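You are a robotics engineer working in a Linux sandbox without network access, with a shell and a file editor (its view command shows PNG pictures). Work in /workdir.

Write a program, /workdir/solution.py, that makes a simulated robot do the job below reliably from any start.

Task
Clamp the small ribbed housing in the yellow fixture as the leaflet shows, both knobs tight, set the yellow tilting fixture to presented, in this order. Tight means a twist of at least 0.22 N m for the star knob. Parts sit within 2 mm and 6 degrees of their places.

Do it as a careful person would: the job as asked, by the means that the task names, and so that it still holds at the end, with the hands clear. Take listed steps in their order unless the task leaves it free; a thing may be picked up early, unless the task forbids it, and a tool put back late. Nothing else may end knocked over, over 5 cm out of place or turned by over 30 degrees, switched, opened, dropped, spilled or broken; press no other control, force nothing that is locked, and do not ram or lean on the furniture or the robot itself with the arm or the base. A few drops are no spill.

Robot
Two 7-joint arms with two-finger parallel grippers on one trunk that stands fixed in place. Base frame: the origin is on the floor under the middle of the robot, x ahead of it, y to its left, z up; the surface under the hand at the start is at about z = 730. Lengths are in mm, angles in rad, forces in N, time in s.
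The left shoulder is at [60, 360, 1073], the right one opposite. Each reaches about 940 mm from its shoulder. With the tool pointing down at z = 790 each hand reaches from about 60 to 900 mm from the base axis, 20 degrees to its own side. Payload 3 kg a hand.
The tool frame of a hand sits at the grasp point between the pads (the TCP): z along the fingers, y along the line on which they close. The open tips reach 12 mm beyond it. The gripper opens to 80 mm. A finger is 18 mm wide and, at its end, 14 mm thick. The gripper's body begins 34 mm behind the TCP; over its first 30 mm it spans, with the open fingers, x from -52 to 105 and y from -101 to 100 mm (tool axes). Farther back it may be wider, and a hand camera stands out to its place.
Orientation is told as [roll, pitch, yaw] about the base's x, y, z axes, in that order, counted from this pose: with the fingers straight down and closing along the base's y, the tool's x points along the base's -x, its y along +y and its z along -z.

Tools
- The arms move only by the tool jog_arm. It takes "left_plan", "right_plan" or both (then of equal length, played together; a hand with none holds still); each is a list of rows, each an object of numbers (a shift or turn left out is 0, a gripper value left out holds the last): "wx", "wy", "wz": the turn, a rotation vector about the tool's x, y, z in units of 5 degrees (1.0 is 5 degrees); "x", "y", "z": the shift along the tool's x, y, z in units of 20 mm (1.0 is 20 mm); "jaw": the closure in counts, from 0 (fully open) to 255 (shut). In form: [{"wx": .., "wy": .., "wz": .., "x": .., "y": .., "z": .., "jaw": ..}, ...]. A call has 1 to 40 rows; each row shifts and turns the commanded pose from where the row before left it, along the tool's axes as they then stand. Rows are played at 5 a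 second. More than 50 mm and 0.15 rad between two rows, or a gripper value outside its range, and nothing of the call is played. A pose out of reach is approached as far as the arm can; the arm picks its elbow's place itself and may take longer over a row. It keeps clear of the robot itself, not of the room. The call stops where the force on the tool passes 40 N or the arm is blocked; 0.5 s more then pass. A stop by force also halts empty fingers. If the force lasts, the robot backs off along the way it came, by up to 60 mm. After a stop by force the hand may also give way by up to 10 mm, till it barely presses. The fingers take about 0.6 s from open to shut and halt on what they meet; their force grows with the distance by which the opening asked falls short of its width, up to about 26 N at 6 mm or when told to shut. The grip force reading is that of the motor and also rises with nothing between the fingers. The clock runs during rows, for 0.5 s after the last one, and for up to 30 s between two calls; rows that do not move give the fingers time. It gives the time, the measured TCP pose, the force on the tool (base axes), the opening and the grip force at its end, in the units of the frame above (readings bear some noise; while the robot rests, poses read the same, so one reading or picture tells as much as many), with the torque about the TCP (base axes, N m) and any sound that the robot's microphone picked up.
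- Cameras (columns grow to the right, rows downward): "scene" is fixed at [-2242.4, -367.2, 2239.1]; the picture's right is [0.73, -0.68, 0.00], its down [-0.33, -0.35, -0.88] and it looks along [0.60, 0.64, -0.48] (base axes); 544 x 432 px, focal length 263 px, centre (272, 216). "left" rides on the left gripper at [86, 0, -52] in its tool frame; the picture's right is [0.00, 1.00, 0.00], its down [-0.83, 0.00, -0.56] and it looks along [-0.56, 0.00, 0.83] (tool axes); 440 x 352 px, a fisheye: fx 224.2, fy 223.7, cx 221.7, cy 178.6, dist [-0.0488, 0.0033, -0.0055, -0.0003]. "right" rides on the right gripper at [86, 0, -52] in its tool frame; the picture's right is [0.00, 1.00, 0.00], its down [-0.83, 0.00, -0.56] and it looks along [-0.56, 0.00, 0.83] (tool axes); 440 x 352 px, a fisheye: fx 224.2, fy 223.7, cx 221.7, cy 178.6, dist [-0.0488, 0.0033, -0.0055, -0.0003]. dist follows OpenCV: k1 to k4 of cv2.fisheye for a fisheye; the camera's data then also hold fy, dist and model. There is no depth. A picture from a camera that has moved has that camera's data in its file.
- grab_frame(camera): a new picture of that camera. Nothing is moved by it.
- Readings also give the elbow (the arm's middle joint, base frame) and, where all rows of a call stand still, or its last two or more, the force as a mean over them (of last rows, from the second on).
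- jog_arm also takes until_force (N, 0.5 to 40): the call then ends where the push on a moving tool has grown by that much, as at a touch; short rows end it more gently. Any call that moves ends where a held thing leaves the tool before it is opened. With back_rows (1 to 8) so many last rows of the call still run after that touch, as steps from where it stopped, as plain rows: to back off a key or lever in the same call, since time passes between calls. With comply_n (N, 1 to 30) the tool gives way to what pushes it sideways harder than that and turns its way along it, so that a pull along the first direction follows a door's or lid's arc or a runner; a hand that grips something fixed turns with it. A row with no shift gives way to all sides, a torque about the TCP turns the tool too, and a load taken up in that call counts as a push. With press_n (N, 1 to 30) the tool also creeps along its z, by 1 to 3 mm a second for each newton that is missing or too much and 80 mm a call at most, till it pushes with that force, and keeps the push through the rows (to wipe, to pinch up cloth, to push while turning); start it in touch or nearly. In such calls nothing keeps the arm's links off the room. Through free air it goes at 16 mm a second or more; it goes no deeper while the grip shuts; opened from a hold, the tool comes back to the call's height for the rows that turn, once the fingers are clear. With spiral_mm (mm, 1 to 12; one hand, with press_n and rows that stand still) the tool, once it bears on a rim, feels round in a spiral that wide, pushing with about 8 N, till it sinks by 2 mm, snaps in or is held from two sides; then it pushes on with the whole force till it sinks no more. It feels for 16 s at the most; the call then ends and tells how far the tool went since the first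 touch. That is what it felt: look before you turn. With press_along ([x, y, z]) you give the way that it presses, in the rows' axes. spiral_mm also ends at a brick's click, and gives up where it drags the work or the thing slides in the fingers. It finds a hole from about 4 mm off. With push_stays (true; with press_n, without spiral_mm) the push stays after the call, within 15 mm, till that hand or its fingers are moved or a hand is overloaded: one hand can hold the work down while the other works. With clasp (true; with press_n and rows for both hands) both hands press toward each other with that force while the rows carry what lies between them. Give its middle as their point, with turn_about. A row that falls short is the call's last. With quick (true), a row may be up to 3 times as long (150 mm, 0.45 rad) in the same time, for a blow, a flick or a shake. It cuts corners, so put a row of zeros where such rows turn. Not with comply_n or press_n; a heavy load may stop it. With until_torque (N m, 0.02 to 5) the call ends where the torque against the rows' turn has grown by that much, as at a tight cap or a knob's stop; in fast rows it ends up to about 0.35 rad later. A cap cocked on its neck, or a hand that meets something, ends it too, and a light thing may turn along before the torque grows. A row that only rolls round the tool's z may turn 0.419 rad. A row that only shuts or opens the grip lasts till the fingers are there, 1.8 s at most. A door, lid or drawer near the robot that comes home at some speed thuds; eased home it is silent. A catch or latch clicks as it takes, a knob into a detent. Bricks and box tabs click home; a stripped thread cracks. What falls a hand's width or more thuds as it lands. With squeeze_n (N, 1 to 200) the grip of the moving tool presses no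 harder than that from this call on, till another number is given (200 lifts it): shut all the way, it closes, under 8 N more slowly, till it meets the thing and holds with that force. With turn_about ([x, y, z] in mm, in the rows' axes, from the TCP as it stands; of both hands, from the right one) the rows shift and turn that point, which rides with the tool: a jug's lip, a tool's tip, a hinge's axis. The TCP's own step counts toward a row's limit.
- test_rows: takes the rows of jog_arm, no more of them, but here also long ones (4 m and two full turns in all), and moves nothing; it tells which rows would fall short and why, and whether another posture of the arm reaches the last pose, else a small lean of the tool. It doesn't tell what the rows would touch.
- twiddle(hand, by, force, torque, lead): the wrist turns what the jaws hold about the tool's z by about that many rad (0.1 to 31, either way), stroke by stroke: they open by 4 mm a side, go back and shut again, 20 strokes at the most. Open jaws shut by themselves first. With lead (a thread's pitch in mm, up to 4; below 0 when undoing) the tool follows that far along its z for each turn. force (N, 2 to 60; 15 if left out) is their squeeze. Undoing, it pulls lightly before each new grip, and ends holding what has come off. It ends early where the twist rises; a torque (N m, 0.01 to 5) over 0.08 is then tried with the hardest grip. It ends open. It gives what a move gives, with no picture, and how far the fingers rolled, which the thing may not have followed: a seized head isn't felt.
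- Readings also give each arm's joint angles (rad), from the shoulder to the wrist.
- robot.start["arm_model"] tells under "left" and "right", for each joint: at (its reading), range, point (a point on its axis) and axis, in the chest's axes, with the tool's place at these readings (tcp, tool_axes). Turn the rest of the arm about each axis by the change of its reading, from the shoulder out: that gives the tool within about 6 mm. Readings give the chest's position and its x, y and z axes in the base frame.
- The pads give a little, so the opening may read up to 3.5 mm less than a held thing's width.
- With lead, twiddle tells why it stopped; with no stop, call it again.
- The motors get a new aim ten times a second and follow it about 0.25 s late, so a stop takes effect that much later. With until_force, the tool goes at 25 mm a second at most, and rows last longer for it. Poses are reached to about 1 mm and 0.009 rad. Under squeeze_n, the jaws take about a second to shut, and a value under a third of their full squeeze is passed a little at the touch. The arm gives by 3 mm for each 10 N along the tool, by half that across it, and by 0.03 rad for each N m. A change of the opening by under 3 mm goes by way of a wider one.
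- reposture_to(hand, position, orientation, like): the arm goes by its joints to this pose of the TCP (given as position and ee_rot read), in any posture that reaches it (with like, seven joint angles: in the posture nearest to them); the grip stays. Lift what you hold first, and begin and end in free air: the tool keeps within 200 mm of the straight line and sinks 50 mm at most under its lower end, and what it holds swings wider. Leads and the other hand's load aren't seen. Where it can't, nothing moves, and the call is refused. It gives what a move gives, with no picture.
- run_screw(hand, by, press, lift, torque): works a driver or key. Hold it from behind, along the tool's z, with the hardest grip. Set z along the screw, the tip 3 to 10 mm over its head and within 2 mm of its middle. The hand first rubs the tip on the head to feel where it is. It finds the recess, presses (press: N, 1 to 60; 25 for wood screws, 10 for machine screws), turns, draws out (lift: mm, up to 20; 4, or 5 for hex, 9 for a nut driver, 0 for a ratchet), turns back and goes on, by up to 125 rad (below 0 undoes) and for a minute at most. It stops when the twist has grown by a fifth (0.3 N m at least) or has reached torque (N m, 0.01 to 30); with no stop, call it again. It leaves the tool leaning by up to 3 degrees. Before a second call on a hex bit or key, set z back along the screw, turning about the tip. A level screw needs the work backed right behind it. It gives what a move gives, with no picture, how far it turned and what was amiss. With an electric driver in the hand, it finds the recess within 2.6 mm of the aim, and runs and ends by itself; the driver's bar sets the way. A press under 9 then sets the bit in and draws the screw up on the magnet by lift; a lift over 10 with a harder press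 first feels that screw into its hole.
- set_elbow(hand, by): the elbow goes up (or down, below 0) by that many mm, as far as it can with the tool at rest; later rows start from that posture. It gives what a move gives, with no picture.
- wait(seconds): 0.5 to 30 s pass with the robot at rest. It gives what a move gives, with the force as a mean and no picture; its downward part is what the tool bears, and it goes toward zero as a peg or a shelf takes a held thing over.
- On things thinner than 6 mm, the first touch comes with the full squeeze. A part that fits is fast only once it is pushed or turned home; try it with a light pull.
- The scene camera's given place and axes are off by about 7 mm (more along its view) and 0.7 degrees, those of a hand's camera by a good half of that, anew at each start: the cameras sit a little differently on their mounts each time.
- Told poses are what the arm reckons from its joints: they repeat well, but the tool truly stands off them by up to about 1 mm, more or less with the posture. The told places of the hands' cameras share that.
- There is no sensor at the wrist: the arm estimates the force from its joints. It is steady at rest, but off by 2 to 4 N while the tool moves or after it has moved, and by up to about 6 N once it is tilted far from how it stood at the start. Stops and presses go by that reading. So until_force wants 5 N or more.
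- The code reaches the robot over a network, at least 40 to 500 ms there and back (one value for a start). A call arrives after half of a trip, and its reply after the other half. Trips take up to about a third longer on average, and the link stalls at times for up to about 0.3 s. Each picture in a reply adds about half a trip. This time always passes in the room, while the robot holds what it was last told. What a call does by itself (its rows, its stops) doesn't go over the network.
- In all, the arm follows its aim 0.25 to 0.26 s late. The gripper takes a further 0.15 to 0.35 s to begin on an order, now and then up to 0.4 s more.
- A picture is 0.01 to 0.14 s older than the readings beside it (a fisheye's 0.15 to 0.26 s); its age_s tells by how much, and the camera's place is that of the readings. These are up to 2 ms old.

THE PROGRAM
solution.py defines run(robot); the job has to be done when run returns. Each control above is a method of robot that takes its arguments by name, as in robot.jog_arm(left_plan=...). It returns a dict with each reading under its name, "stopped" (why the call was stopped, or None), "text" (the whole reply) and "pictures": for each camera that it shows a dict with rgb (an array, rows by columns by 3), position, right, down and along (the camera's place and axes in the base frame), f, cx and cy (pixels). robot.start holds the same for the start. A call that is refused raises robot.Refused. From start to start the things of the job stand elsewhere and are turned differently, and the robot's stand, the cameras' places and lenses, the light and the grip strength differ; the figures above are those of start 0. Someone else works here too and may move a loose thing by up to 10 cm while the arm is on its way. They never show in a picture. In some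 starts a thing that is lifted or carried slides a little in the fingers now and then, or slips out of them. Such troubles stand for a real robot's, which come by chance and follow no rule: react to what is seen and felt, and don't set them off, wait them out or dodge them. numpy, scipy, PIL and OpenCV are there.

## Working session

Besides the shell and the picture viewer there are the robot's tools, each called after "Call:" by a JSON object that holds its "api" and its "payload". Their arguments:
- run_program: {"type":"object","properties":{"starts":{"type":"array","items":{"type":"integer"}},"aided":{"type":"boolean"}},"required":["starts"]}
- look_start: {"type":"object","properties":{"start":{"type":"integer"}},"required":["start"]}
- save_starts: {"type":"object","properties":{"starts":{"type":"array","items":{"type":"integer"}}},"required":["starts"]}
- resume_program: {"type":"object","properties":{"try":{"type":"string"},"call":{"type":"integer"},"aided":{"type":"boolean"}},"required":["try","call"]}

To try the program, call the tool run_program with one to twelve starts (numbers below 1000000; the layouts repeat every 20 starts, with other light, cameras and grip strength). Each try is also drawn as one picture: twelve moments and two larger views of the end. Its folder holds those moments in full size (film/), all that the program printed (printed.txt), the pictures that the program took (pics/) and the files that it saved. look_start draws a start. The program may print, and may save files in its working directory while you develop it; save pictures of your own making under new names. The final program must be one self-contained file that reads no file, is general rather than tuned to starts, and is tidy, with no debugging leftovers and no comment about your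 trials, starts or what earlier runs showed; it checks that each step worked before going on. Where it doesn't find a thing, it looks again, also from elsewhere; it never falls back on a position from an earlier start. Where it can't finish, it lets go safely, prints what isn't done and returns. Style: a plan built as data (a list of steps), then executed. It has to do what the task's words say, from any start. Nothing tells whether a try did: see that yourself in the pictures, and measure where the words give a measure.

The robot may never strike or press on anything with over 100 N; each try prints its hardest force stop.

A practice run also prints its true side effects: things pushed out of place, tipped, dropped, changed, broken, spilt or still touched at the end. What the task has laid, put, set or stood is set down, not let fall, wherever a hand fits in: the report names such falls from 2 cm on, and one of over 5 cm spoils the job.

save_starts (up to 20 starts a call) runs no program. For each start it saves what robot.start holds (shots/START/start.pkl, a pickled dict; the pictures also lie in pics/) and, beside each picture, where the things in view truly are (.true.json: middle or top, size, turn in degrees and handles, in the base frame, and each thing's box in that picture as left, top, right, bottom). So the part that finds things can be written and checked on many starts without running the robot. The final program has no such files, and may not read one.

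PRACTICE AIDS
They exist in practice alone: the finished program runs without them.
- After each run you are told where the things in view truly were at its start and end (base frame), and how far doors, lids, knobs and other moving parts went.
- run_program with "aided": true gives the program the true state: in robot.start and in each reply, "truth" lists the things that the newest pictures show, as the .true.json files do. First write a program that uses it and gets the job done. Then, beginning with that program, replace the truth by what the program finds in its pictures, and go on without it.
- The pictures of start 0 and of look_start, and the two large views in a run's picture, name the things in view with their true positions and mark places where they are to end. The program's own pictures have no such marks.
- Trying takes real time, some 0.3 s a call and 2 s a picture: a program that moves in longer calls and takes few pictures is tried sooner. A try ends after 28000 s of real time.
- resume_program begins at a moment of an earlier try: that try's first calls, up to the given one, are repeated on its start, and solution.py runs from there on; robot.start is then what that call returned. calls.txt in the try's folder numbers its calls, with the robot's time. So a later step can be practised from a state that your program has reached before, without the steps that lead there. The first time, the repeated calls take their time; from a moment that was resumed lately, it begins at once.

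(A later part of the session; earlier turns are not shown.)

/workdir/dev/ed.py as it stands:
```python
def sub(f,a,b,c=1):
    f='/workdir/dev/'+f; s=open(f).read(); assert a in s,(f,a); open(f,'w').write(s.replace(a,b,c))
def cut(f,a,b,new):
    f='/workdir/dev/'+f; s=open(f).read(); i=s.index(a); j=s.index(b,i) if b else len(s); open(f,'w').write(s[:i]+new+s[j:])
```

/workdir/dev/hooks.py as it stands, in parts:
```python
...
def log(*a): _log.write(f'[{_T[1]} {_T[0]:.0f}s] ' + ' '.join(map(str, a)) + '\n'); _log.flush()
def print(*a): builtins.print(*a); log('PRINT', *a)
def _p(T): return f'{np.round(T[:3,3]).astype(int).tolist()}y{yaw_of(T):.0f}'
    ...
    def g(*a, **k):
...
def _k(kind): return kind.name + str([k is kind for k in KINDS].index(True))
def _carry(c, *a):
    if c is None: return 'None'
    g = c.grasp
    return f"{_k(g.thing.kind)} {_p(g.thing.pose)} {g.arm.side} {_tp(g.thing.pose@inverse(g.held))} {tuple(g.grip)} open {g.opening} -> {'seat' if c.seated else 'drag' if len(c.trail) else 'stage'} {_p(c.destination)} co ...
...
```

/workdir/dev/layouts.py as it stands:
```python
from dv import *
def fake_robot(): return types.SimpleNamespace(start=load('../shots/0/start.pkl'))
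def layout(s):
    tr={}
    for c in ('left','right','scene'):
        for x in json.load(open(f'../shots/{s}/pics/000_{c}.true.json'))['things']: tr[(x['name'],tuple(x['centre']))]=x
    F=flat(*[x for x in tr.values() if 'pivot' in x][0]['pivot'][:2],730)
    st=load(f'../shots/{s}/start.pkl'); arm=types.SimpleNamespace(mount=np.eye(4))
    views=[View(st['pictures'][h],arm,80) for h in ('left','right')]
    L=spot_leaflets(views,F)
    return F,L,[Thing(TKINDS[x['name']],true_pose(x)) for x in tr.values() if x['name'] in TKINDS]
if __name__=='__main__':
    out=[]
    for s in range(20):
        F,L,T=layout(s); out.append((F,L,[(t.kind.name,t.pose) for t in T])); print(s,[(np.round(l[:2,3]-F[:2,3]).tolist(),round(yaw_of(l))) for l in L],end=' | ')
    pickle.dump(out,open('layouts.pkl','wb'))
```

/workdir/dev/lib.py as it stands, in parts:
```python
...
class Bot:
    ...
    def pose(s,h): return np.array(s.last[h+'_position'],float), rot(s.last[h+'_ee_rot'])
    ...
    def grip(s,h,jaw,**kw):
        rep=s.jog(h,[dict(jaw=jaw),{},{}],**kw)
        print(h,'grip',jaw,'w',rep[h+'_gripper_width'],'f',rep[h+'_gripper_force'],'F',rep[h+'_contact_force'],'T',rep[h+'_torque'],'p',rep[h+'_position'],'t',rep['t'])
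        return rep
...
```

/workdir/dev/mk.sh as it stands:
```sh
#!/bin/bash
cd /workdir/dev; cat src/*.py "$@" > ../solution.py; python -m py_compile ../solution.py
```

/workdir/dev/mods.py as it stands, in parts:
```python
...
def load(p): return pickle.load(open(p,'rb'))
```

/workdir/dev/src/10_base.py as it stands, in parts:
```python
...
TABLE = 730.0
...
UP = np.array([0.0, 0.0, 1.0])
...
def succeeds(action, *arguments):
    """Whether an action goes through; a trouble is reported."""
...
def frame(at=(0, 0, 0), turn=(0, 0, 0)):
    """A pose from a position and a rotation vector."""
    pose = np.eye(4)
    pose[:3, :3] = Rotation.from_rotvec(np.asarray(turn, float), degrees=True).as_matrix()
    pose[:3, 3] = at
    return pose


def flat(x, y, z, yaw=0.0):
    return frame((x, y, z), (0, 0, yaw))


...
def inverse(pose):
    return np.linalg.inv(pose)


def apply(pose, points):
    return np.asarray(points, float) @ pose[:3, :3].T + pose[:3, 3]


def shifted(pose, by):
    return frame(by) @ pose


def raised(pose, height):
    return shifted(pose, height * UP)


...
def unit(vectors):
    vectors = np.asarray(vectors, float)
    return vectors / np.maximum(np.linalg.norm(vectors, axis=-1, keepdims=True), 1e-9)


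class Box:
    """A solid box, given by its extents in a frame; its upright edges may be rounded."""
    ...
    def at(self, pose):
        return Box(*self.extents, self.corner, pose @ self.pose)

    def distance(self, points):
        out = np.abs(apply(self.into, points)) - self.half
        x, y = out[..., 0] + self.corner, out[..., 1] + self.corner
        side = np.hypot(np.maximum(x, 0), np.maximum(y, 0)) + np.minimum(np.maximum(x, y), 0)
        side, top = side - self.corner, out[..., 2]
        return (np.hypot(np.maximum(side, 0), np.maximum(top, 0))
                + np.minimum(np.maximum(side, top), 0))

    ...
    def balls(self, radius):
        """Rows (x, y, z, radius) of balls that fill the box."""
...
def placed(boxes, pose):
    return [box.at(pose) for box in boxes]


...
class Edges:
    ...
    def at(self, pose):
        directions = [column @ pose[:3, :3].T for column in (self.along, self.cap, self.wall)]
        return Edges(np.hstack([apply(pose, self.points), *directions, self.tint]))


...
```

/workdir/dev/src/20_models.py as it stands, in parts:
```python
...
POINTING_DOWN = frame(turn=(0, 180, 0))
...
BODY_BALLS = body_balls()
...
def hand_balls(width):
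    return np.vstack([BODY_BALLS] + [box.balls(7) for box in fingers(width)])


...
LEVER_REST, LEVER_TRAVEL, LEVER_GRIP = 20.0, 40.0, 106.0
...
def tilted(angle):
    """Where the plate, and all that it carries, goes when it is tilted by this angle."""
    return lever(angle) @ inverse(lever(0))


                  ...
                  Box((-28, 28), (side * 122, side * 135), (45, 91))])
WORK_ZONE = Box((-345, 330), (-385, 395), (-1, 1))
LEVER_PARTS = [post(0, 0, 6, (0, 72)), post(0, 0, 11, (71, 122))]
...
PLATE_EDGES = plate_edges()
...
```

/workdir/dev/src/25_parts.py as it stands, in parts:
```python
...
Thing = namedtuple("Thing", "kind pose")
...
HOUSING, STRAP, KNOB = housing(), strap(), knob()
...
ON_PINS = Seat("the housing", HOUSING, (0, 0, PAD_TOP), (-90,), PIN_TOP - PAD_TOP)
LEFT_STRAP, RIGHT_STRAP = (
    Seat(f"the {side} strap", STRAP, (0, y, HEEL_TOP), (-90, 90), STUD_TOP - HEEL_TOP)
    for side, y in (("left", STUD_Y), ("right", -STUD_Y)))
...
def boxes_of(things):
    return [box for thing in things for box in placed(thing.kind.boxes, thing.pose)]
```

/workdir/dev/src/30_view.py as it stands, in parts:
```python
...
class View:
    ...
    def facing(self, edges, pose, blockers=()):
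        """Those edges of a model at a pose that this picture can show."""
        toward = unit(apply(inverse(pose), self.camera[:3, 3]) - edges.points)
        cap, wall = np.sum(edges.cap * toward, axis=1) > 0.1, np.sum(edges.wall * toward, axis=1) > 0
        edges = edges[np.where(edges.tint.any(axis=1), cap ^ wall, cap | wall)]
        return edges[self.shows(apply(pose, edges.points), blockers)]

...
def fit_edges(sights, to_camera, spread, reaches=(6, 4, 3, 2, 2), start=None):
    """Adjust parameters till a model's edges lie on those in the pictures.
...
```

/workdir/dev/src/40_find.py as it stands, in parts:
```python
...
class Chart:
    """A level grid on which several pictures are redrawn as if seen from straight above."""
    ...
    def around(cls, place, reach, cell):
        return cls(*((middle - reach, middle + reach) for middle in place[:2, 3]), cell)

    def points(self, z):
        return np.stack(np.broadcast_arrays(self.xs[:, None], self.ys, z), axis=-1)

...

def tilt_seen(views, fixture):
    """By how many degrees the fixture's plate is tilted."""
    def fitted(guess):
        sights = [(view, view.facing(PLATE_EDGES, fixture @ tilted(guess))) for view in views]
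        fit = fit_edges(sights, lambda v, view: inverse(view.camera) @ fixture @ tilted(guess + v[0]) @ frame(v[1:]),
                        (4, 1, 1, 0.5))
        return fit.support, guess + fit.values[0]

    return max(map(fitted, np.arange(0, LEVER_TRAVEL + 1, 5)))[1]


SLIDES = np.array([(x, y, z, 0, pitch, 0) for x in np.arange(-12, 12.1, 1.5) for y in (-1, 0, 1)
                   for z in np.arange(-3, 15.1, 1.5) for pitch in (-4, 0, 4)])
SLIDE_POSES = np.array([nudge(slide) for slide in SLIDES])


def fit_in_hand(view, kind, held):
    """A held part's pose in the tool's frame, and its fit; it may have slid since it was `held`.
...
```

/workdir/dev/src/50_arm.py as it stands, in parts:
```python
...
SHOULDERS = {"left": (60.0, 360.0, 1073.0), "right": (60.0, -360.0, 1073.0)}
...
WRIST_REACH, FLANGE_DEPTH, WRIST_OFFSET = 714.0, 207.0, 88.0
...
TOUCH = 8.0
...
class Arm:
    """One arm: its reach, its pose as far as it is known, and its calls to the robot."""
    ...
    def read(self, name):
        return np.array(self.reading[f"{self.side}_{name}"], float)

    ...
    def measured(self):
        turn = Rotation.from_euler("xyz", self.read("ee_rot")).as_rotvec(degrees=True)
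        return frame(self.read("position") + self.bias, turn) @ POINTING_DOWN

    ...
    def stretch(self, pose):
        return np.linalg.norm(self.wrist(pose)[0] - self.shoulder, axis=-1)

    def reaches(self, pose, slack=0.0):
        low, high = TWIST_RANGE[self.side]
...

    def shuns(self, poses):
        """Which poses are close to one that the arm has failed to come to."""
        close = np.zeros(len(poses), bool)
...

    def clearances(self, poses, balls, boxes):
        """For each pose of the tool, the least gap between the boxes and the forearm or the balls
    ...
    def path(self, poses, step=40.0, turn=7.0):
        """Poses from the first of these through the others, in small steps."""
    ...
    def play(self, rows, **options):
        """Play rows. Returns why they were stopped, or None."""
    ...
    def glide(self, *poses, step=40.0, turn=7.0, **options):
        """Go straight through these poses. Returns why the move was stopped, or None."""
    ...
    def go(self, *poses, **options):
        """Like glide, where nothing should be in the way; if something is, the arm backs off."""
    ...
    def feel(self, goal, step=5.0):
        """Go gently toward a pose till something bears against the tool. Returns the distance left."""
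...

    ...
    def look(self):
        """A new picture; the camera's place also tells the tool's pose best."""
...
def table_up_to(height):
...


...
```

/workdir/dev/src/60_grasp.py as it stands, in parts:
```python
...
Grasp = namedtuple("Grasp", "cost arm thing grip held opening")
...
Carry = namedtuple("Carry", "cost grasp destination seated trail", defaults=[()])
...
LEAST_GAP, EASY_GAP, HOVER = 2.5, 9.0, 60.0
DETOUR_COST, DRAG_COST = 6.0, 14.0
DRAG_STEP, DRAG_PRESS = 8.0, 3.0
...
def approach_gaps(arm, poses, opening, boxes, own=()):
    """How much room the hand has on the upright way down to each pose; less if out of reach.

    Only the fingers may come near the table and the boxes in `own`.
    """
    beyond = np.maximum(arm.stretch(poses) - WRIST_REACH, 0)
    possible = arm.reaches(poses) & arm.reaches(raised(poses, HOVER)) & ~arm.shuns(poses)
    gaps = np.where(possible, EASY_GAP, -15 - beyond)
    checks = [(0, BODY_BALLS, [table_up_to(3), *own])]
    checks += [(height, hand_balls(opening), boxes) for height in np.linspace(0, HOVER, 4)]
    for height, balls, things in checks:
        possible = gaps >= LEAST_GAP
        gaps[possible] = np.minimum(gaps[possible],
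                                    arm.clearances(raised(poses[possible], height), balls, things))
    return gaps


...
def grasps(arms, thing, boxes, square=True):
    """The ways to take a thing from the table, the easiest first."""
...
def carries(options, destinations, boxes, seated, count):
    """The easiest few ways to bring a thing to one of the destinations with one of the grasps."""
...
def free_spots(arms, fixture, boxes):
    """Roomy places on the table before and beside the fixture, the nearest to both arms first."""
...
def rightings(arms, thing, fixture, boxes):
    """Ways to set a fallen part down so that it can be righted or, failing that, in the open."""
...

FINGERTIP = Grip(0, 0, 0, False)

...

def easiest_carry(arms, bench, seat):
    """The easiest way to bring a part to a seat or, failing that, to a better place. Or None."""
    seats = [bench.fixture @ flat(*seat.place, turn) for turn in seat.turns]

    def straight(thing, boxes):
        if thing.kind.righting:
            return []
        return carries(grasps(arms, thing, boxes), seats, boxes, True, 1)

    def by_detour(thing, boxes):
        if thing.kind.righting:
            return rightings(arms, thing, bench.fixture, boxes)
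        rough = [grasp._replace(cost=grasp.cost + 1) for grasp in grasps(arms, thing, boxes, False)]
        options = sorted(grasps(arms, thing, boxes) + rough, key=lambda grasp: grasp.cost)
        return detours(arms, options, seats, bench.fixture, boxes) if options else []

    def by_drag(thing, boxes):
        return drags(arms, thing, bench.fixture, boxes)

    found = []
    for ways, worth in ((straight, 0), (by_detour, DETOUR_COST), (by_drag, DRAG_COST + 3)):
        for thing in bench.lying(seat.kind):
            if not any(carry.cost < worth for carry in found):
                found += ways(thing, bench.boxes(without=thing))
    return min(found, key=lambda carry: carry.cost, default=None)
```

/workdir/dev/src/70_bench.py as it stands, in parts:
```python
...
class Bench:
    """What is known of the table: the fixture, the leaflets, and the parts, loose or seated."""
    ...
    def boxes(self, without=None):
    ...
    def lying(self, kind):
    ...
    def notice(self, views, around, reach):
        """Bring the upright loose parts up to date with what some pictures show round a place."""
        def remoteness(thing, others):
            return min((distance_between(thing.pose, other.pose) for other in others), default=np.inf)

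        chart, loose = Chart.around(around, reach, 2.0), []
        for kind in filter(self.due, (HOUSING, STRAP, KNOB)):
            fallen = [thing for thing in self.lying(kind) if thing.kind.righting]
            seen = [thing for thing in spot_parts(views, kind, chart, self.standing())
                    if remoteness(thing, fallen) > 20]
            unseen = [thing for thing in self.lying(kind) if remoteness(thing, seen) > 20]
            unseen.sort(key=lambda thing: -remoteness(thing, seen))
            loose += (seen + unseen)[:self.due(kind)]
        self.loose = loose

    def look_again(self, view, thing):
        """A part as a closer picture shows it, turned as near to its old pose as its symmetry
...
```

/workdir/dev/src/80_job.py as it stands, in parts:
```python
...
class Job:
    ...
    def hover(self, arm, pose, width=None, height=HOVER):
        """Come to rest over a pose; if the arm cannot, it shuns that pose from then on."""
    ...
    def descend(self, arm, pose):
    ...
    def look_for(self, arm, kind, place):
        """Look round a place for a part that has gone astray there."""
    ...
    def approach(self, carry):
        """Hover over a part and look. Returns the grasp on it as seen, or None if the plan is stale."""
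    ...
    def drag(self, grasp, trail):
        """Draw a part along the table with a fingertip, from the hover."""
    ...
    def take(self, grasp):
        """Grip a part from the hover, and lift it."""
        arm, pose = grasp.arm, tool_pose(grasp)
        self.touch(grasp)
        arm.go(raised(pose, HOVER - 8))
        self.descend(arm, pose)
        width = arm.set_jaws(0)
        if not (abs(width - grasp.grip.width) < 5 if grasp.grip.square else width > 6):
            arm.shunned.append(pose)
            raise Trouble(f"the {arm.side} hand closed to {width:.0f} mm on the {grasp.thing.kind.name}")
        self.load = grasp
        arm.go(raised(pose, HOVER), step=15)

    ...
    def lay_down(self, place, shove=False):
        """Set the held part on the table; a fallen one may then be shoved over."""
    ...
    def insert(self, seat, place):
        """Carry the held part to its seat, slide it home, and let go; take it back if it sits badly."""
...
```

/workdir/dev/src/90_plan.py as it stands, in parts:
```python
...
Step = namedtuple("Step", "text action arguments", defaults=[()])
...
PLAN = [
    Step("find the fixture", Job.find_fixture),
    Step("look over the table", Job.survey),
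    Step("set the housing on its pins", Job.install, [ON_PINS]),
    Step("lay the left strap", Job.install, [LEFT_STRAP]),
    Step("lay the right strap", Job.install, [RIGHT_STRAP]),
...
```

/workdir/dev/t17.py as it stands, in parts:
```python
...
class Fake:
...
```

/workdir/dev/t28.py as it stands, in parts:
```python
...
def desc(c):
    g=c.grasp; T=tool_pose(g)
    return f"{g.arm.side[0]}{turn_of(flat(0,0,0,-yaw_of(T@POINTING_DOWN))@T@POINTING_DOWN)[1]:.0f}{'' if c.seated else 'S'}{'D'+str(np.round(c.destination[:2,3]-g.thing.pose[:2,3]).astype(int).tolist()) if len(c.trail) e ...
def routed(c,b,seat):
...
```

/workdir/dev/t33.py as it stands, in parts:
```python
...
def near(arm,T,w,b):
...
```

View /workdir/dev/a.png

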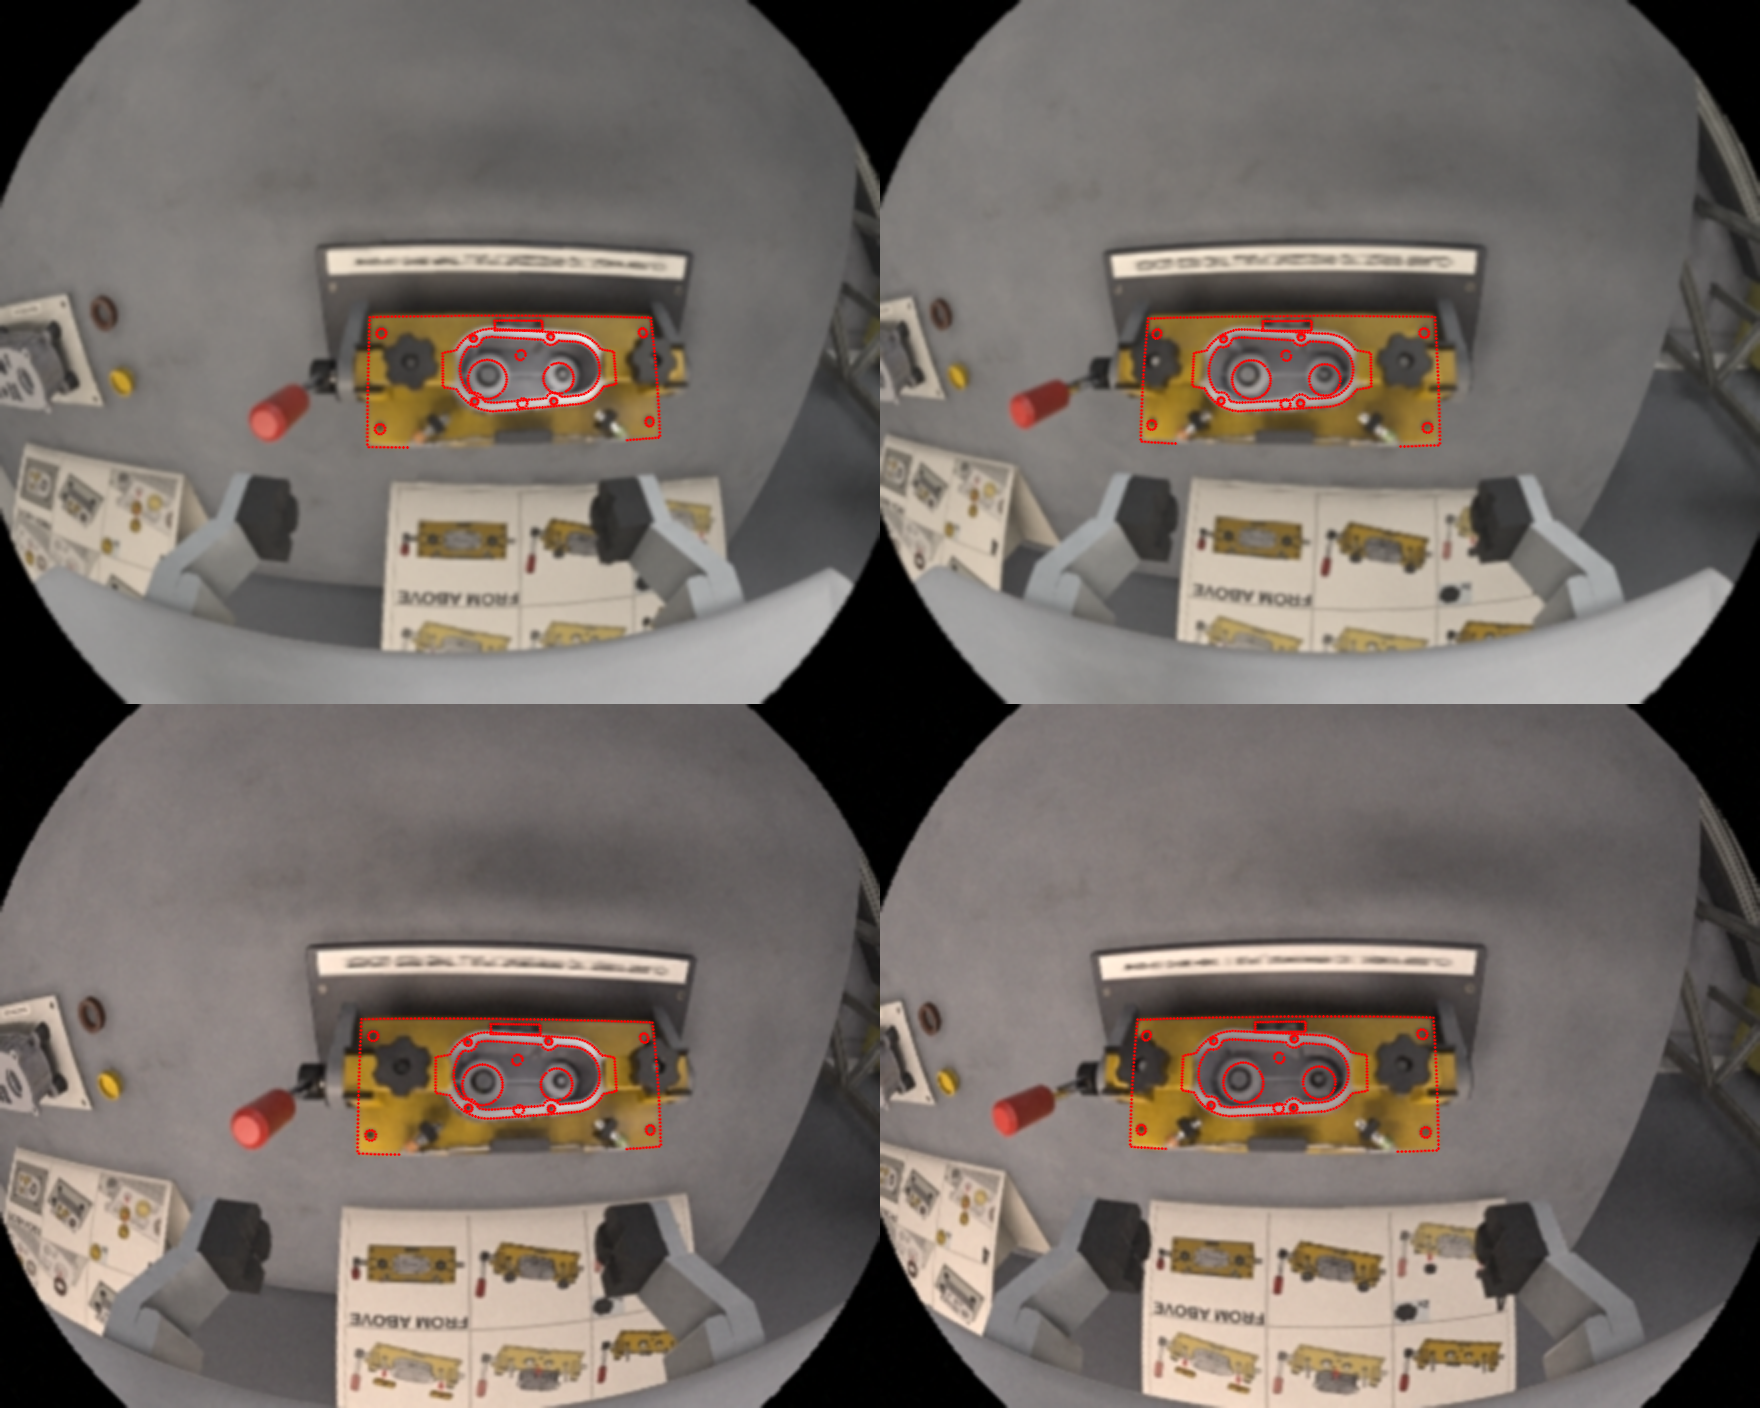

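```bash
cd /workdir/dev; cp -r src src_v2; cat > /tmp/e1.py <<'EOF'
import sys; sys.path.insert(0,'/workdir/dev')
from ed import *
# tilt check
cut('src/40_find.py','def tilt_seen','SLIDES =','''def tilt_seen(views, fixture):
    """By how many degrees the fixture's plate, with the housing on it, is tilted."""
    top = HOUSING.edges[HOUSING.edges.points[:, 2] == HOUSING.height]
    edges = PLATE_EDGES + top.at(flat(*ON_PINS.place, *ON_PINS.turns))

    def fitted(guess):
        def to_camera(values, view):
            return inverse(view.camera) @ fixture @ tilted(guess + values[0]) @ frame(values[1:])

        sights = [(view, view.facing(edges, fixture @ tilted(guess))) for view in views]
        fit = fit_edges(sights, to_camera, (4, 0.3, 1, 0.3))
        return fit.support, guess + fit.values[0]

    return max(map(fitted, np.arange(0, LEVER_TRAVEL + 1, 5)))[1]


''')
# zone and grip width
sub('src/20_models.py','WORK_ZONE = Box((-345, 330), (-385, 395), (-1, 1))','WORK_ZONE = Box((-350, 330), (-405, 395), (-1, 1))')
sub('src/80_job.py','if not (abs(width - grasp.grip.width) < 5 if grasp.grip.square else width > 6):','if not (-5 < width - grasp.grip.width < 2.5 if grasp.grip.square else width > 6):')
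sub('src/70_bench.py','''                    if remoteness(thing, fallen) > 20]''','''                    if remoteness(thing, fallen) > 20 and zone.distance(thing.pose[:3, 3]) < 20]''')
sub('src/70_bench.py','''        chart, loose = Chart.around(around, reach, 2.0), []''','''        chart, zone, loose = Chart.around(around, reach, 2.0), WORK_ZONE.at(self.fixture), []''')
# drags
cut('src/60_grasp.py','FINGERTIP = Grip','def easiest_carry','''class Fingertip:
    """The ways in which a hand's shut fingers can rest on a point of a thing, and draw it along.

    The hand is slanted by (yaw, pitch, roll) and touches with its lowest corner or, if a `line`
    is given, with a nearly level edge that runs along that line.
    """

    def __init__(self, arm, thing, touch, boxes, line=None):
        self.arm, self.thing, self.boxes, self.line = arm, thing, boxes, line
        self.point = apply(thing.pose, touch)
        limits = np.array([180, 45, 32 if line is None else EDGE_SLOPE])
        slants = np.random.default_rng(0).uniform(-limits, limits, (1500, 3))
        for scatter in (8, 6, 4, 3, 2):
            slants = self.scattered(slants[self.roomiest(slants)[0]], scatter)
        best, gaps = self.roomiest(slants)
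        self.slants, self.gap = slants[best[gaps >= LEAST_GAP]], gaps[0]

    @staticmethod
    def scattered(slants, by):
        """Ten of each slant: itself and nine that differ a little."""
        noise = np.random.default_rng(0).normal(0, by, (len(slants), 10, 3))
        return (slants[:, None] + noise * (np.arange(10) > 0)[:, None]).reshape(-1, 3)

    def poses(self, slants, shifts):
        turns = Rotation.from_euler("ZYX", slants, degrees=True).as_matrix() @ POINTING_DOWN[:3, :3]
        ends = (14, -14) if self.line is None else [0]
        corners = list(itertools.product((9, -9), ends, [12])) @ turns.transpose(0, 2, 1)
        lowest = corners[np.arange(len(turns)), corners[..., 2].argmin(axis=1)]
        poses = np.tile(np.eye(4), (len(turns), 1, 1))
        poses[:, :3, :3], poses[:, :3, 3] = turns, self.point + shifts - lowest
        return poses

    def roomiest(self, slants, shift=(0, 0, 0)):
        """The indices of the slants that leave the hand most room, and their gaps."""
        poses = self.poses(slants, shift)
        if self.line is None:
            fit = np.abs(slants[:, 1:]).min(axis=1) > 6
        else:
            fit = (np.abs(slants[:, 2]) < EDGE_SLOPE) & (np.abs(poses[:, :3, 1] @ self.line) > 0.9)
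        gaps = np.full(len(slants), -np.inf)
        gaps[fit] = approach_gaps(self.arm, poses[fit], 0, self.boxes,
                                  placed(boxes_of([self.thing]), frame(shift)))
        best = np.argsort(-gaps, kind="stable")[:20]
        return best, gaps[best]

    def trail(self, heading):
        """The longest run of poses that draws the thing along a heading; the hand may pivot."""
        body = np.vstack([box.balls(5) for box in boxes_of([self.thing])])
        trails, shifts = self.slants[:, None], np.outer(np.arange(0, 240, DRAG_STEP), heading)
        for shift in shifts[1:]:
            slants = self.scattered(trails[:, -1], 1.5)
            best, gaps = self.roomiest(slants, shift)
            best = best[gaps >= LEAST_GAP]
            room = min((box.distance(body[:, :3] + shift) - body[:, 3]).min() for box in self.boxes)
            if not len(best) or room < 4:
                break
            trails = np.concatenate([trails[best // 10], slants[best, None]], axis=1)
        return self.poses(trails[0], shifts[:trails.shape[1]])

    def carry(self, trail, cost):
        held = inverse(trail[0]) @ self.thing.pose
        there = shifted(self.thing.pose, (len(trail) - 1) * DRAG_STEP * self.heading_of(trail))
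        return Carry(cost, Grasp(0, self.arm, self.thing, None, held, 0), there, False, trail)


''')
EOF
echo
```

```text
(no output)
```

```bash
cd /workdir/dev; python - <<'EOF'
s=open('/tmp/e1.py').read()
i=s.index("    def carry(self, trail, cost):")
s=s[:i]+'''    def carry(self, trail, there, cost):
        grasp = Grasp(0, self.arm, self.thing, None, inverse(trail[0]) @ self.thing.pose, 0)
        return Carry(cost, grasp, there, False, trail)


def possible(tips):
    return sorted((tip for tip in tips if len(tip.slants)), key=lambda tip: -tip.gap)


def drags(arms, thing, fixture, boxes):
    """Ways to draw a thing along the table with a fingertip, to where it can be gripped."""
    headings = [(fixture @ flat(0, 0, 0, turn))[:3, 0] for turn in range(0, 360, 30)]
    if thing.kind is KNOB:
        # It stands on a narrow hub, and would topple under a corner.
        tips = possible(Fingertip(arm, thing, KNOB.height * UP, boxes, line)
                        for arm in arms for line in headings[:6])
    else:
        tips = possible(Fingertip(arm, thing, touch, boxes)
                        for arm in arms for touch in thing.kind.touches)
    ways, found = [], []
    for heading in headings:
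        usable = [tip for tip in tips if tip.line is None or abs(tip.line @ heading) > 0.99]
        trails = [(tip.trail(heading), tip, heading) for tip in usable[:2]]
        ways += sorted(trails, key=lambda way: len(way[0]))[-1:]
    for steps, (trail, tip, heading) in itertools.product((3, 5, 8, 12, 16, 20, 25), ways):
        if steps < len(trail) and not any(carry.cost < DRAG_COST + 3 for carry in found):
            there = Thing(thing.kind, shifted(thing.pose, steps * DRAG_STEP * heading))
            found += [tip.carry(trail[:steps + 1], there.pose, DRAG_COST + then.cost)
                      for square in (True, False)
                      for then in grasps(arms, there, boxes, square)[:1]]
    return found


def strokes(arms, thing, boxes):
    """Ways to right a fallen part where it lies, by drawing a fingertip across its top."""
    touch = max(thing.kind.touches, key=lambda touch: touch[2])
    tips = possible(Fingertip(arm, thing, touch, boxes) for arm in arms)
    trails = [(tip.trail(thing.pose[:3, :3] @ heading)[:4], tip)
              for tip in tips for heading in thing.kind.righting.strokes]
    return [tip.carry(trail, thing.pose, DRAG_COST) for trail, tip in trails if len(trail) > 2]


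\'\'\')
sub('src/60_grasp.py','DRAG_STEP, DRAG_PRESS = 8.0, 3.0','DRAG_STEP, DRAG_PRESS, EDGE_SLOPE = 8.0, 3.0, 9.0')
sub('src/60_grasp.py','        return drags(arms, thing, bench.fixture, boxes)\\n',\'\'\'        if thing.kind.righting and thing.kind.righting.strokes:
            return strokes(arms, thing, boxes)
        return drags(arms, thing, bench.fixture, boxes)
\'\'\')
cut('src/25_parts.py','# The part is set down turned','# The least score',\'\'\'# The part is set down turned by a rotation vector. The jaws then go to their `opening`, and the
# hand through the (y, z) shifts of `shove`, so that a finger tips the part over. Where there is
# no room to grip it, a fingertip can tip it in the direction of one of its `strokes`.
Righting = namedtuple("Righting", "turn strokes opening shove", defaults=[(), None, ()])
\'\'\')
sub('src/25_parts.py','Righting((-42, 0, 0), 60, [(45, 0)])','Righting((-42, 0, 0), (), 60, [(45, 0)])')
sub('src/25_parts.py','Righting((0, 0, 0), 80, [(35','Righting((0, 0, 0), [(0, 1, 0), (0, -1, 0)], 80, [(35')
sub('src/25_parts.py','Righting((0, -41, 0))','Righting((0, -41, 0), [(-1, 0, 0)])')
sub('src/25_parts.py','Righting((0, -70, 0))','Righting((0, -70, 0), [(-1, 0, 0)])')
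sub('src/60_grasp.py','(turn, _, shove), found = thing.kind.righting, []','(turn, _, _, shove), found = thing.kind.righting, []')
sub('hooks.py','{tuple(g.grip)}','{g.grip and tuple(g.grip)}')
'''
open('/tmp/e1.py','w').write(s)
EOF
python /tmp/e1.py && sed -i 's/possible = arm.reaches(poses) & arm/within = arm.reaches(poses) \& arm/; s/gaps = np.where(possible, EASY_GAP/gaps = np.where(within, EASY_GAP/; s/        possible = gaps >= LEAST_GAP/        free = gaps >= LEAST_GAP/; s/gaps\[possible\] = np.minimum(gaps\[possible\],/gaps[free] = np.minimum(gaps[free],/; s/^ *arm.clearances(raised(poses\[possible\], height), balls, things))/                                arm.clearances(raised(poses[free], height), balls, things))/' src/60_grasp.py; sed -n 18,36p src/60_grasp.py; sed -i "s/'' if g.grip.square/'' if g.grip.square/" t28.py; time python t28.py 12 15 16
```

```text
def approach_gaps(arm, poses, opening, boxes, own=()):
    """How much room the hand has on the upright way down to each pose; less if out of reach.

    Only the fingers may come near the table and the boxes in `own`.
    """
    beyond = np.maximum(arm.stretch(poses) - WRIST_REACH, 0)
    within = arm.reaches(poses) & arm.reaches(raised(poses, HOVER)) & ~arm.shuns(poses)
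    gaps = np.where(within, EASY_GAP, -15 - beyond)
    checks = [(0, BODY_BALLS, [table_up_to(3), *own])]
    checks += [(height, hand_balls(opening), boxes) for height in np.linspace(0, HOVER, 4)]
    for height, balls, things in checks:
        free = gaps >= LEAST_GAP
        gaps[free] = np.minimum(gaps[free],
                                arm.clearances(raised(poses[free], height), balls, things))
    return gaps


def approach_costs(arm, poses, opening, boxes, own=()):
12 l-0:0.6 l-0:0.2 l14SD[0, 128]:16.2 l10Sx:9.2 l-0:0.2 r20:3.1 r-0:0.1 12.4
15 l-0:0.6 l-0:0.2 l-0:0.4 l15:1.7 NONE 2.5
16 r-0:1.0 l-0:0.2 l7SD[0, 96]:16.4 l15Sx:9.4 r-0:0.2 r-0:0.0 r14SD[12, -21]:19.3 r15:5.4 20.6
real	0m36.027s
user	0m35.142s
sys	0m0.264s
```

```bash
cd /workdir/dev; cat > t42.py <<'EOF'
from layouts import *
from t17 import Fake
LY=load('layouts.pkl')
for s,xy in((15,(830,-131)),(16,(837,-74))):
    F,L,T=LY[s]; arms=[Arm(Fake(),x) for x in SHOULDERS]; b=Bench(); b.fixture,b.leaflets=F,L
    for seat in (ON_PINS,LEFT_STRAP,RIGHT_STRAP): b.seated[seat.name]=Thing(seat.kind,F@flat(*seat.place,-90))
    P=min((p for n,p in T if n=='knob'),key=lambda p:np.linalg.norm(p[:2,3]-xy)); th=Thing(KNOB,P)
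    for turn in range(0,180,15):
        h=(F@flat(0,0,0,turn))[:3,0]
        tip=Fingertip(arms[1],th,(0,0,21),b.boxes(),h)
        print(s,turn,round(tip.gap,1),tip.slants[:1],[len(tip.trail(k*h)) for k in (1,-1)] if len(tip.slants) else '')
    print('grip cost map')
    for dx in range(-60,41,10):
        print(f'{dx:4d}',' '.join(f"{min([g.cost for g in grasps(arms[1:],Thing(KNOB,shifted(P,(dx,dy,0))),b.boxes())[:1]] or [99]):4.0f}" for dy in range(-70,31,10)))
EOF
time python t42.py
```

```text
15 0 2.6 [[-68.83 -27.4    5.22]] [1, 2]
15 15 6.9 [[-46.89 -29.46  -6.6 ]] [2, 2]
15 30 7.8 [[135.63  29.77   7.99]] [3, 2]
15 45 7.8 [[135.63  29.77   7.99]] [3, 2]
15 60 7.5 [[134.55  30.54   7.5 ]] [6, 2]
15 75 2.4 [] 
15 90 2.5 [] 
15 105 2.4 [] 
15 120 2.4 [] 
15 135 2.5 [] 
15 150 2.5 [] 
15 165 2.5 [] 
grip cost map
 -60    2    2    2    3    8   99   99   99   99   99   99
 -50    2    2    2    3    4    5    7   12   99   99   99
 -40    2    2    2    2    3    4   10   99   99   99   99
 -30    2    2    2    4    6   99   99   99   99   99   99
 -20    2    2    4    5   99   99   99   99   99   99   99
 -10    2    2    4    6   99   99   99   99   99   99    7
   0    2    3    4    4    6   99   99   99   99    6   99
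  10    3    3    3    4    5   99   99   99   99   99   99
  20    3    5    7    7    7   99   99   99   99   99   99
  30    4    7   99   99   99   99   99   99   99   99   99
  40    5    8   99   99   99   99   99   99   99   99   99
16 0 2.5 [] 
16 15 2.5 [] 
16 30 2.5 [] 
16 45 3.2 [[155.99  11.82  -5.42]] [1, 4]
16 60 6.8 [[163.58   9.47  -7.82]] [5, 6]
16 75 7.3 [[-179.25   10.54   -8.45]] [9, 7]
16 90 7.7 [[-161.99   12.86   -8.78]] [5, 12]
16 105 9.0 [[-155.18   14.15   -8.98]] [4, 9]
16 120 9.0 [[-155.89   13.87   -8.36]] [4, 8]
16 135 9.0 [[-154.06   15.03   -8.6 ]] [4, 7]
16 150 2.5 [] 
16 165 2.5 [] 
grip cost map
 -60   99   99   99   99   99   99   99   99   99   99   99
 -50   99   99   99   99   99   99   99   99   99   99   99
 -40   99   99   99   99   99   99   99   99   99   99   99
 -30   99   99   99   99   99   99   99   99   99   99   99
 -20   99   99   99   99   99   99   99   99   99   99   99
 -10   99   99   99   99    5   99   99   99   99   99   99
   0   99   99   99   99   99   99   99   99   99   99   99
  10   99   99    8    6    8    8    8   99   99   99   99
  20   99    6    6    5    4    7    7    7    8   99   99
  30   99   99   99   99   99   99   99   99   99   99   99
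  40   99   99   99   99   99   99   99   99   99   99   99
real	0m18.814s
user	0m18.596s
sys	0m0.332s
```

```bash
cd /workdir/dev; python - <<'EOF'
from ed import *
sub('src/60_grasp.py','''        free = gaps >= LEAST_GAP
''','''        free = gaps >= LEAST_GAP
        gaps[~free] -= 4
''')
sub('src/60_grasp.py','''    Only the fingers may come near the table and the boxes in `own`.
''','''    Only the fingers may come near the table and the boxes in `own`. The sooner a pose fails a
    check, the lower it scores, so that the result can also guide a search.
''')
s=open('t42.py').read(); open('t42.py','w').write(s[:s.index("    print('grip cost")])
EOF
time python t42.py; sed -i 's/EDGE_SLOPE = 8.0, 3.0, 9.0/EDGE_SLOPE = 8.0, 3.0, 13.0/' src/60_grasp.py; python t42.py
```

```text
15 0 3.5 [[-67.13 -29.79   4.73]] [1, 2]
15 15 6.9 [[133.93  31.98   7.69]] [2, 2]
15 30 7.9 [[136.05  28.97   8.03]] [2, 2]
15 45 7.9 [[136.05  28.97   8.03]] [3, 2]
15 60 8.0 [[137.12  28.74   8.89]] [6, 2]
15 75 -13.5 [] 
15 90 -13.5 [] 
15 105 -13.5 [] 
15 120 -13.5 [] 
15 135 -13.5 [] 
15 150 -13.5 [] 
15 165 -13.5 [] 
16 0 -13.5 [] 
16 15 -13.5 [] 
16 30 -13.5 [] 
16 45 3.2 [[159.74  13.85  -3.09]] [1, 1]
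16 60 6.8 [[172.58   9.74  -8.71]] [6, 6]
16 75 7.6 [[-174.14   11.31   -7.56]] [9, 7]
16 90 7.9 [[-156.24   13.45   -6.  ]] [5, 12]
16 105 9.0 [[-154.76   13.96   -8.24]] [4, 9]
16 120 9.0 [[-154.44   14.77   -8.52]] [4, 8]
16 135 9.0 [[-155.54   14.22   -8.73]] [4, 7]
16 150 -13.5 [] 
16 165 -13.5 [] 
15 0 3.9 [[-67.24 -30.17   4.78]] [1, 2]
15 15 6.6 [[130.66  30.41   5.22]] [2, 2]
15 30 8.8 [[-41.49 -29.62  -9.59]] [3, 2]
15 45 8.3 [[138.86  28.63   9.71]] [4, 2]
15 60 8.4 [[-42.67 -30.3   -9.24]] [6, 2]
15 75 6.5 [[149.77  26.66  12.77]] [12, 2]
15 90 -13.5 [] 
15 105 -13.5 [] 
15 120 -13.5 [] 
15 135 -13.5 [] 
15 150 -10.3 [] 
15 165 -13.5 [] 
16 0 -13.5 [] 
16 15 -13.5 [] 
16 30 -13.5 [] 
16 45 5.1 [[158.93  11.67  -5.38]] [1, 4]
16 60 6.9 [[162.71   8.1  -10.93]] [6, 6]
16 75 7.5 [[183.06  10.91 -10.57]] [9, 6]
16 90 8.3 [[-163.77   12.76  -11.67]] [5, 14]
16 105 9.0 [[-155.56   14.6   -10.66]] [4, 8]
16 120 9.0 [[-156.38   15.01  -10.51]] [4, 8]
16 135 9.0 [[-158.07   14.22  -10.7 ]] [4, 6]
16 150 -13.6 [] 
16 165 -13.5 [] 
real	0m6.304s
user	0m6.480s
sys	0m0.028s
```

```bash
cd /workdir/dev; python - <<'EOF'
from ed import *
cut('src/60_grasp.py','    Only the fingers may come near the table and the boxes in `own`. The sooner','def approach_costs','''    Only the fingers may come near the table and the boxes in `own`.
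    """
    beyond = np.maximum(arm.stretch(poses) - WRIST_REACH, 0)
    free = arm.reaches(poses) & arm.reaches(raised(poses, HOVER)) & ~arm.shuns(poses)
    gaps = np.where(free, EASY_GAP, -15 - beyond)
    gaps[free] = arm.clearances(poses[free], BODY_BALLS, [table_up_to(3), *own])
    for height in np.linspace(0, HOVER, 4):
        room = arm.clearances(raised(poses[free], height), hand_balls(opening), boxes)
        gaps[free] = np.minimum(gaps[free], room)
        free = gaps >= LEAST_GAP
    return np.minimum(gaps, EASY_GAP)


''')
EOF
cat > t43.py <<'EOF'
from layouts import *
from t17 import Fake
from t33 import near
LY=load('layouts.pkl')
s,xy=15,(830,-131)
F,L,T=LY[s]; arms=[Arm(Fake(),x) for x in SHOULDERS]; b=Bench(); b.fixture,b.leaflets=F,L
for seat in (ON_PINS,LEFT_STRAP,RIGHT_STRAP): b.seated[seat.name]=Thing(seat.kind,F@flat(*seat.place,-90))
P=min((p for n,p in T if n=='knob'),key=lambda p:np.linalg.norm(p[:2,3]-xy)); th=Thing(KNOB,P)
for turn in (210,225,240,255,270):
  h=(F@flat(0,0,0,turn))[:3,0]
  for d in (0,8,16,24,32,40):
    tip=Fingertip(arms[1],Thing(KNOB,shifted(P,d*h)),(0,0,21),b.boxes(),h)
    print(turn,d,round(tip.gap,1),tip.slants[:1])
h=(F@flat(0,0,0,240))[:3,0]
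tip=Fingertip(arms[1],th,(0,0,21),b.boxes(),h); tr=tip.trail(h); near(arms[1],shifted(tr[-1],8*h),0,b)
EOF
python t42.py; python t43.py
```

```text
15 0 4.1 [[-66.77 -31.48   4.33]] [1, 2]
15 15 6.2 [[129.84  29.77   4.66]] [2, 2]
15 30 8.8 [[-41.49 -29.62  -9.59]] [3, 2]
15 45 8.3 [[138.86  28.63   9.71]] [4, 2]
15 60 8.5 [[148.67  24.78  12.82]] [6, 2]
15 75 7.4 [[148.09  26.4   12.91]] [12, 2]
15 90 -4.0 [] 
15 105 -1.8 [] 
15 120 -3.7 [] 
15 135 2.4 [] 
15 150 0.2 [] 
15 165 -1.7 [] 
16 0 -15.0 [] 
16 15 -15.0 [] 
16 30 -14.0 [] 
16 45 4.5 [[157.93  10.74  -6.11]] [2, 4]
16 60 7.4 [[163.14   8.4   -9.52]] [5, 6]
16 75 7.7 [[-175.83   10.9    -9.67]] [9, 6]
16 90 9.0 [[-160.3    13.63  -12.8 ]] [6, 13]
16 105 9.0 [[-158.07   14.77  -12.42]] [4, 9]
16 120 9.0 [[-156.38   15.01  -10.51]] [4, 8]
16 135 9.0 [[-156.26   16.29  -11.75]] [4, 6]
16 150 -9.2 [] 
16 165 -9.2 [] 
210 0 8.8 [[-41.49 -29.62  -9.59]]
210 8 4.9 [[117.79  35.44   2.  ]]
210 16 8.7 [[131.41 -24.61 -11.55]]
210 24 9.0 [[-43.72  24.41  10.26]]
210 32 9.0 [[139.72 -24.67  -9.76]]
210 40 9.0 [[139.72 -24.67  -9.76]]
225 0 8.3 [[138.86  28.63   9.71]]
225 8 5.0 [[132.11  33.04   9.19]]
225 16 9.0 [[-45.3   22.08  11.44]]
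225 24 9.0 [[129.85 -22.76  -9.33]]
225 32 9.0 [[129.85 -22.76  -9.33]]
225 40 9.0 [[139.72 -24.67  -9.76]]
240 0 8.5 [[148.67  24.78  12.82]]
240 8 5.3 [[-43.05 -32.21 -11.59]]
240 16 9.0 [[-37.91  18.97  12.72]]
240 24 9.0 [[-42.42  18.85  10.61]]
240 32 9.0 [[129.85 -22.76  -9.33]]
240 40 9.0 [[129.85 -22.76  -9.33]]
255 0 7.4 [[148.09  26.4   12.91]]
255 8 1.0 []
255 16 5.0 [[-26.59  12.48  12.72]]
255 24 9.0 [[-29.94  13.68  11.68]]
255 32 9.0 [[-34.95  12.27   6.81]]
255 40 9.0 [[144.4  -14.24  -6.79]]
270 0 -4.0 []
270 8 -1.9 []
270 16 1.8 []
270 24 6.0 [[-15.74   8.33  12.96]]
270 32 9.0 [[14.72  1.89 11.43]]
270 40 9.0 [[ 9.05  2.85 10.4 ]]
    (np.float64(6.5), 'arm', np.int64(1), [678.0, -98.0, 839.0], [30.0, 11.0, 5.0])
    (np.float64(9.2), 'arm', np.int64(0), [711.0, -171.0, 889.0], [11.0, 11.0, 25.5])
    (np.float64(10.2), 'arm', np.int64(1), [678.0, -98.0, 822.0], [4.5, 4.5, 36.0])
    (np.float64(11.2), 'arm', np.int64(1), [678.0, -18.0, 812.0], [55.0, 28.0, 22.0])
    (np.float64(11.5), 'arm', np.int64(1), [678.0, -18.0, 827.0], [61.0, 13.0, 7.0])
```

```bash
cd /workdir/dev; cat > x3.py <<'EOF'

LIMIT[0] = 640
def _truth(arm, near):
    ts = [t for t in (arm.reading.get('truth') or []) if t['name'] == 'star knob']
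    t = min(ts, key=lambda t: np.hypot(*(np.array(t['centre'][:2]) - near[:2])), default=None)
    return t if t and np.hypot(*(np.array(t['centre'][:2]) - near[:2])) < 110 else None
def _tt(t): return t and (t['centre'], t.get('tilt'))
def _do(job, carry):
    log('DO', _carry(carry))
    grasp = job.approach(carry)
    if grasp is None: return False
    if len(carry.trail): job.drag(grasp, carry.trail)
    else:
        job.take(grasp); job.lay_down(carry.destination @ inverse(carry.grasp.held) @ grasp.held, shove=True)
    job.touched = None
    return True
def experiment(job):
    b = job.bench; rng = np.random.default_rng(int(abs(b.fixture[0, 3]) * 1000) % 100000)
    far = lambda spot: [t for t in b.lying(KNOB)]
    spot = free_spots(job.arms, b.fixture, b.boxes())[0]
    best = min((c for t in b.lying(KNOB) for c in carries(grasps(job.arms, t, b.boxes(without=t)), [flat(*spot, y) for y in range(0, 360, 30)], b.boxes(without=t), False, 1)), key=lambda c: c.cost)
    other = [t for t in b.lying(KNOB) if t is not best.grasp.thing]
    for _ in range(3):
        if _do(job, best): break
        best = min((c for t in b.lying(KNOB) for c in carries(grasps(job.arms, t, b.boxes(without=t)), [flat(*spot, y) for y in range(0, 360, 30)], b.boxes(without=t), False, 1)), key=lambda c: c.cost)
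    arm = best.grasp.arm; here = np.array(spot, float); n = 0; way = int(rng.integers(2))
    while True:
        mine = min(b.lying(KNOB), key=lambda t: np.linalg.norm(t.pose[:3, 3] - here), default=None)
        if mine is None or np.linalg.norm(mine.pose[:3, 3] - here) > 150:
            log('LOST'); job.look_for(arm, KNOB, flat(*here)); n += 1
            if n > 3: return
            continue
        here = mine.pose[:3, 3].copy(); boxes = b.boxes(without=mine)
        t = _truth(arm, here); log('STATE', _k(mine.kind), _p(mine.pose), 'truth', _tt(t))
        try:
            if mine.kind.righting:
                way += 1
                opts = (strokes(job.arms, mine, boxes) if way % 2 and mine.kind.righting.strokes else []) or rightings(job.arms, mine, b.fixture, boxes)
                c = min(opts, key=lambda c: c.cost); arm = c.grasp.arm
                _do(job, c); here = c.destination[:3, 3].copy(); continue
            if rng.random() < 0.55:
                cfg = ('corner', float(rng.choice([0, 3, 6, 6, 8])), *((15, 15), (40, 20))[rng.integers(2)], float(rng.choice([0, 180, 180, 90])))
            else:
                cfg = ('edge', 0.0, float(rng.choice([12, 30])), float(rng.choice([0, 12, 12])), float(rng.choice([0, 25, 40])))
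            kind, d, pitch, roll, phi = cfg; cands = []
            tip = Fingertip.__new__(Fingertip); tip.line = None if kind == 'corner' else 1
            for yaw, sp, sr, sh in itertools.product(range(-120, 121, 15), (1,), (1, -1), (0, 180)):
                sl = np.array([[yaw, sp * pitch, sr * roll]], float); tip.point = raised(mine.pose, 21)[:3, 3]
                P = tip.poses(sl, np.zeros(3))[0]
                if kind == 'corner':
                    face = unit((apply(P, (0, 0, 12)) - tip.point) * [1, 1, 0]); h = apply(flat(0, 0, 0, phi), face)
                else: h = apply(flat(0, 0, 0, phi + sh), unit(P[:3, 1] * [1, 1, 0]))
                P = shifted(P, -d * h); trail = np.array([shifted(P, k * 8 * h) for k in range(5)])
                if approach_gaps(arm, trail[[0, -1]], 0, boxes, []).min() > 5: cands.append((np.linalg.norm(here + 32 * h - spot) + abs(yaw) / 8, trail, h, sl))
            if not cands: continue
            _, trail, h, sl = min(cands, key=lambda c: c[0])
            slope = float(np.degrees(np.arcsin(trail[0][2, 1] * np.sign(trail[0][:3, 1] @ h))))
            grasp = Grasp(0, arm, mine, None, inverse(trail[0]) @ mine.pose, 0)
            job.hover(arm, trail[0], 0, 30); seen = b.look_again(arm.look(), mine); t0 = _truth(arm, here)
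            if seen is None or t0 is None or t0.get('tilt', 0) > 5:
                log('NOT UPRIGHT', seen is not None, _tt(t0)); b.loose = [t for t in b.loose if np.linalg.norm(t.pose[:3, 3] - here) > 40]; job.look_for(arm, KNOB, flat(*here)); continue
            trail = shifted(trail, (seen.pose - mine.pose)[:3, 3]); job.touch(grasp._replace(thing=seen))
            job.descend(arm, raised(trail[0], 5)); arm.feel(raised(trail[0], -9), step=3)
            depth = arm.measured()[2, 3] - trail[0, 2, 3] - DRAG_PRESS
            arm.look(); t1 = _truth(arm, here)
            arm.glide(*raised(trail, depth), until_force=3 * TOUCH)
            arm.look(); t2 = _truth(arm, here); F = arm.read('contact_force')
            arm.go(raised(arm.pose, 45), step=15); arm.play([{}, {}]); v = arm.look(); t3 = _truth(arm, here)
            def rel(t): return t and (round(float((np.array(t['centre']) - t0['centre']) @ h)), round(float(np.cross(h, np.array(t['centre']) - t0['centre'])[2])), t.get('tilt'))
            log('RESULT', cfg, f'rise {slope:.0f} depth {depth + DRAG_PRESS:.1f} aim {seen.pose[:2,3]-t0["centre"][:2]} F {F}', rel(t1), rel(t2), rel(t3))
            job.touched = None; here = here + 32 * h
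            if t3 and t3.get('tilt', 0) < 5: b.loose.append(Thing(KNOB, flat(*t3['centre'][:2], TABLE, t3['yaw'])))
            else: job.look_for(arm, KNOB, flat(*here))
        except Trouble as e:
            log('TROUBLE', e); succeeds(job.recover)
def _x(job):
    try: experiment(job)
    except SystemExit: pass
    LIMIT[0] = 1e9
PLAN[2:] = [Step('x', _x)]
EOF
./mk.sh hooks.py x3.py
```

```text
(no output)
```

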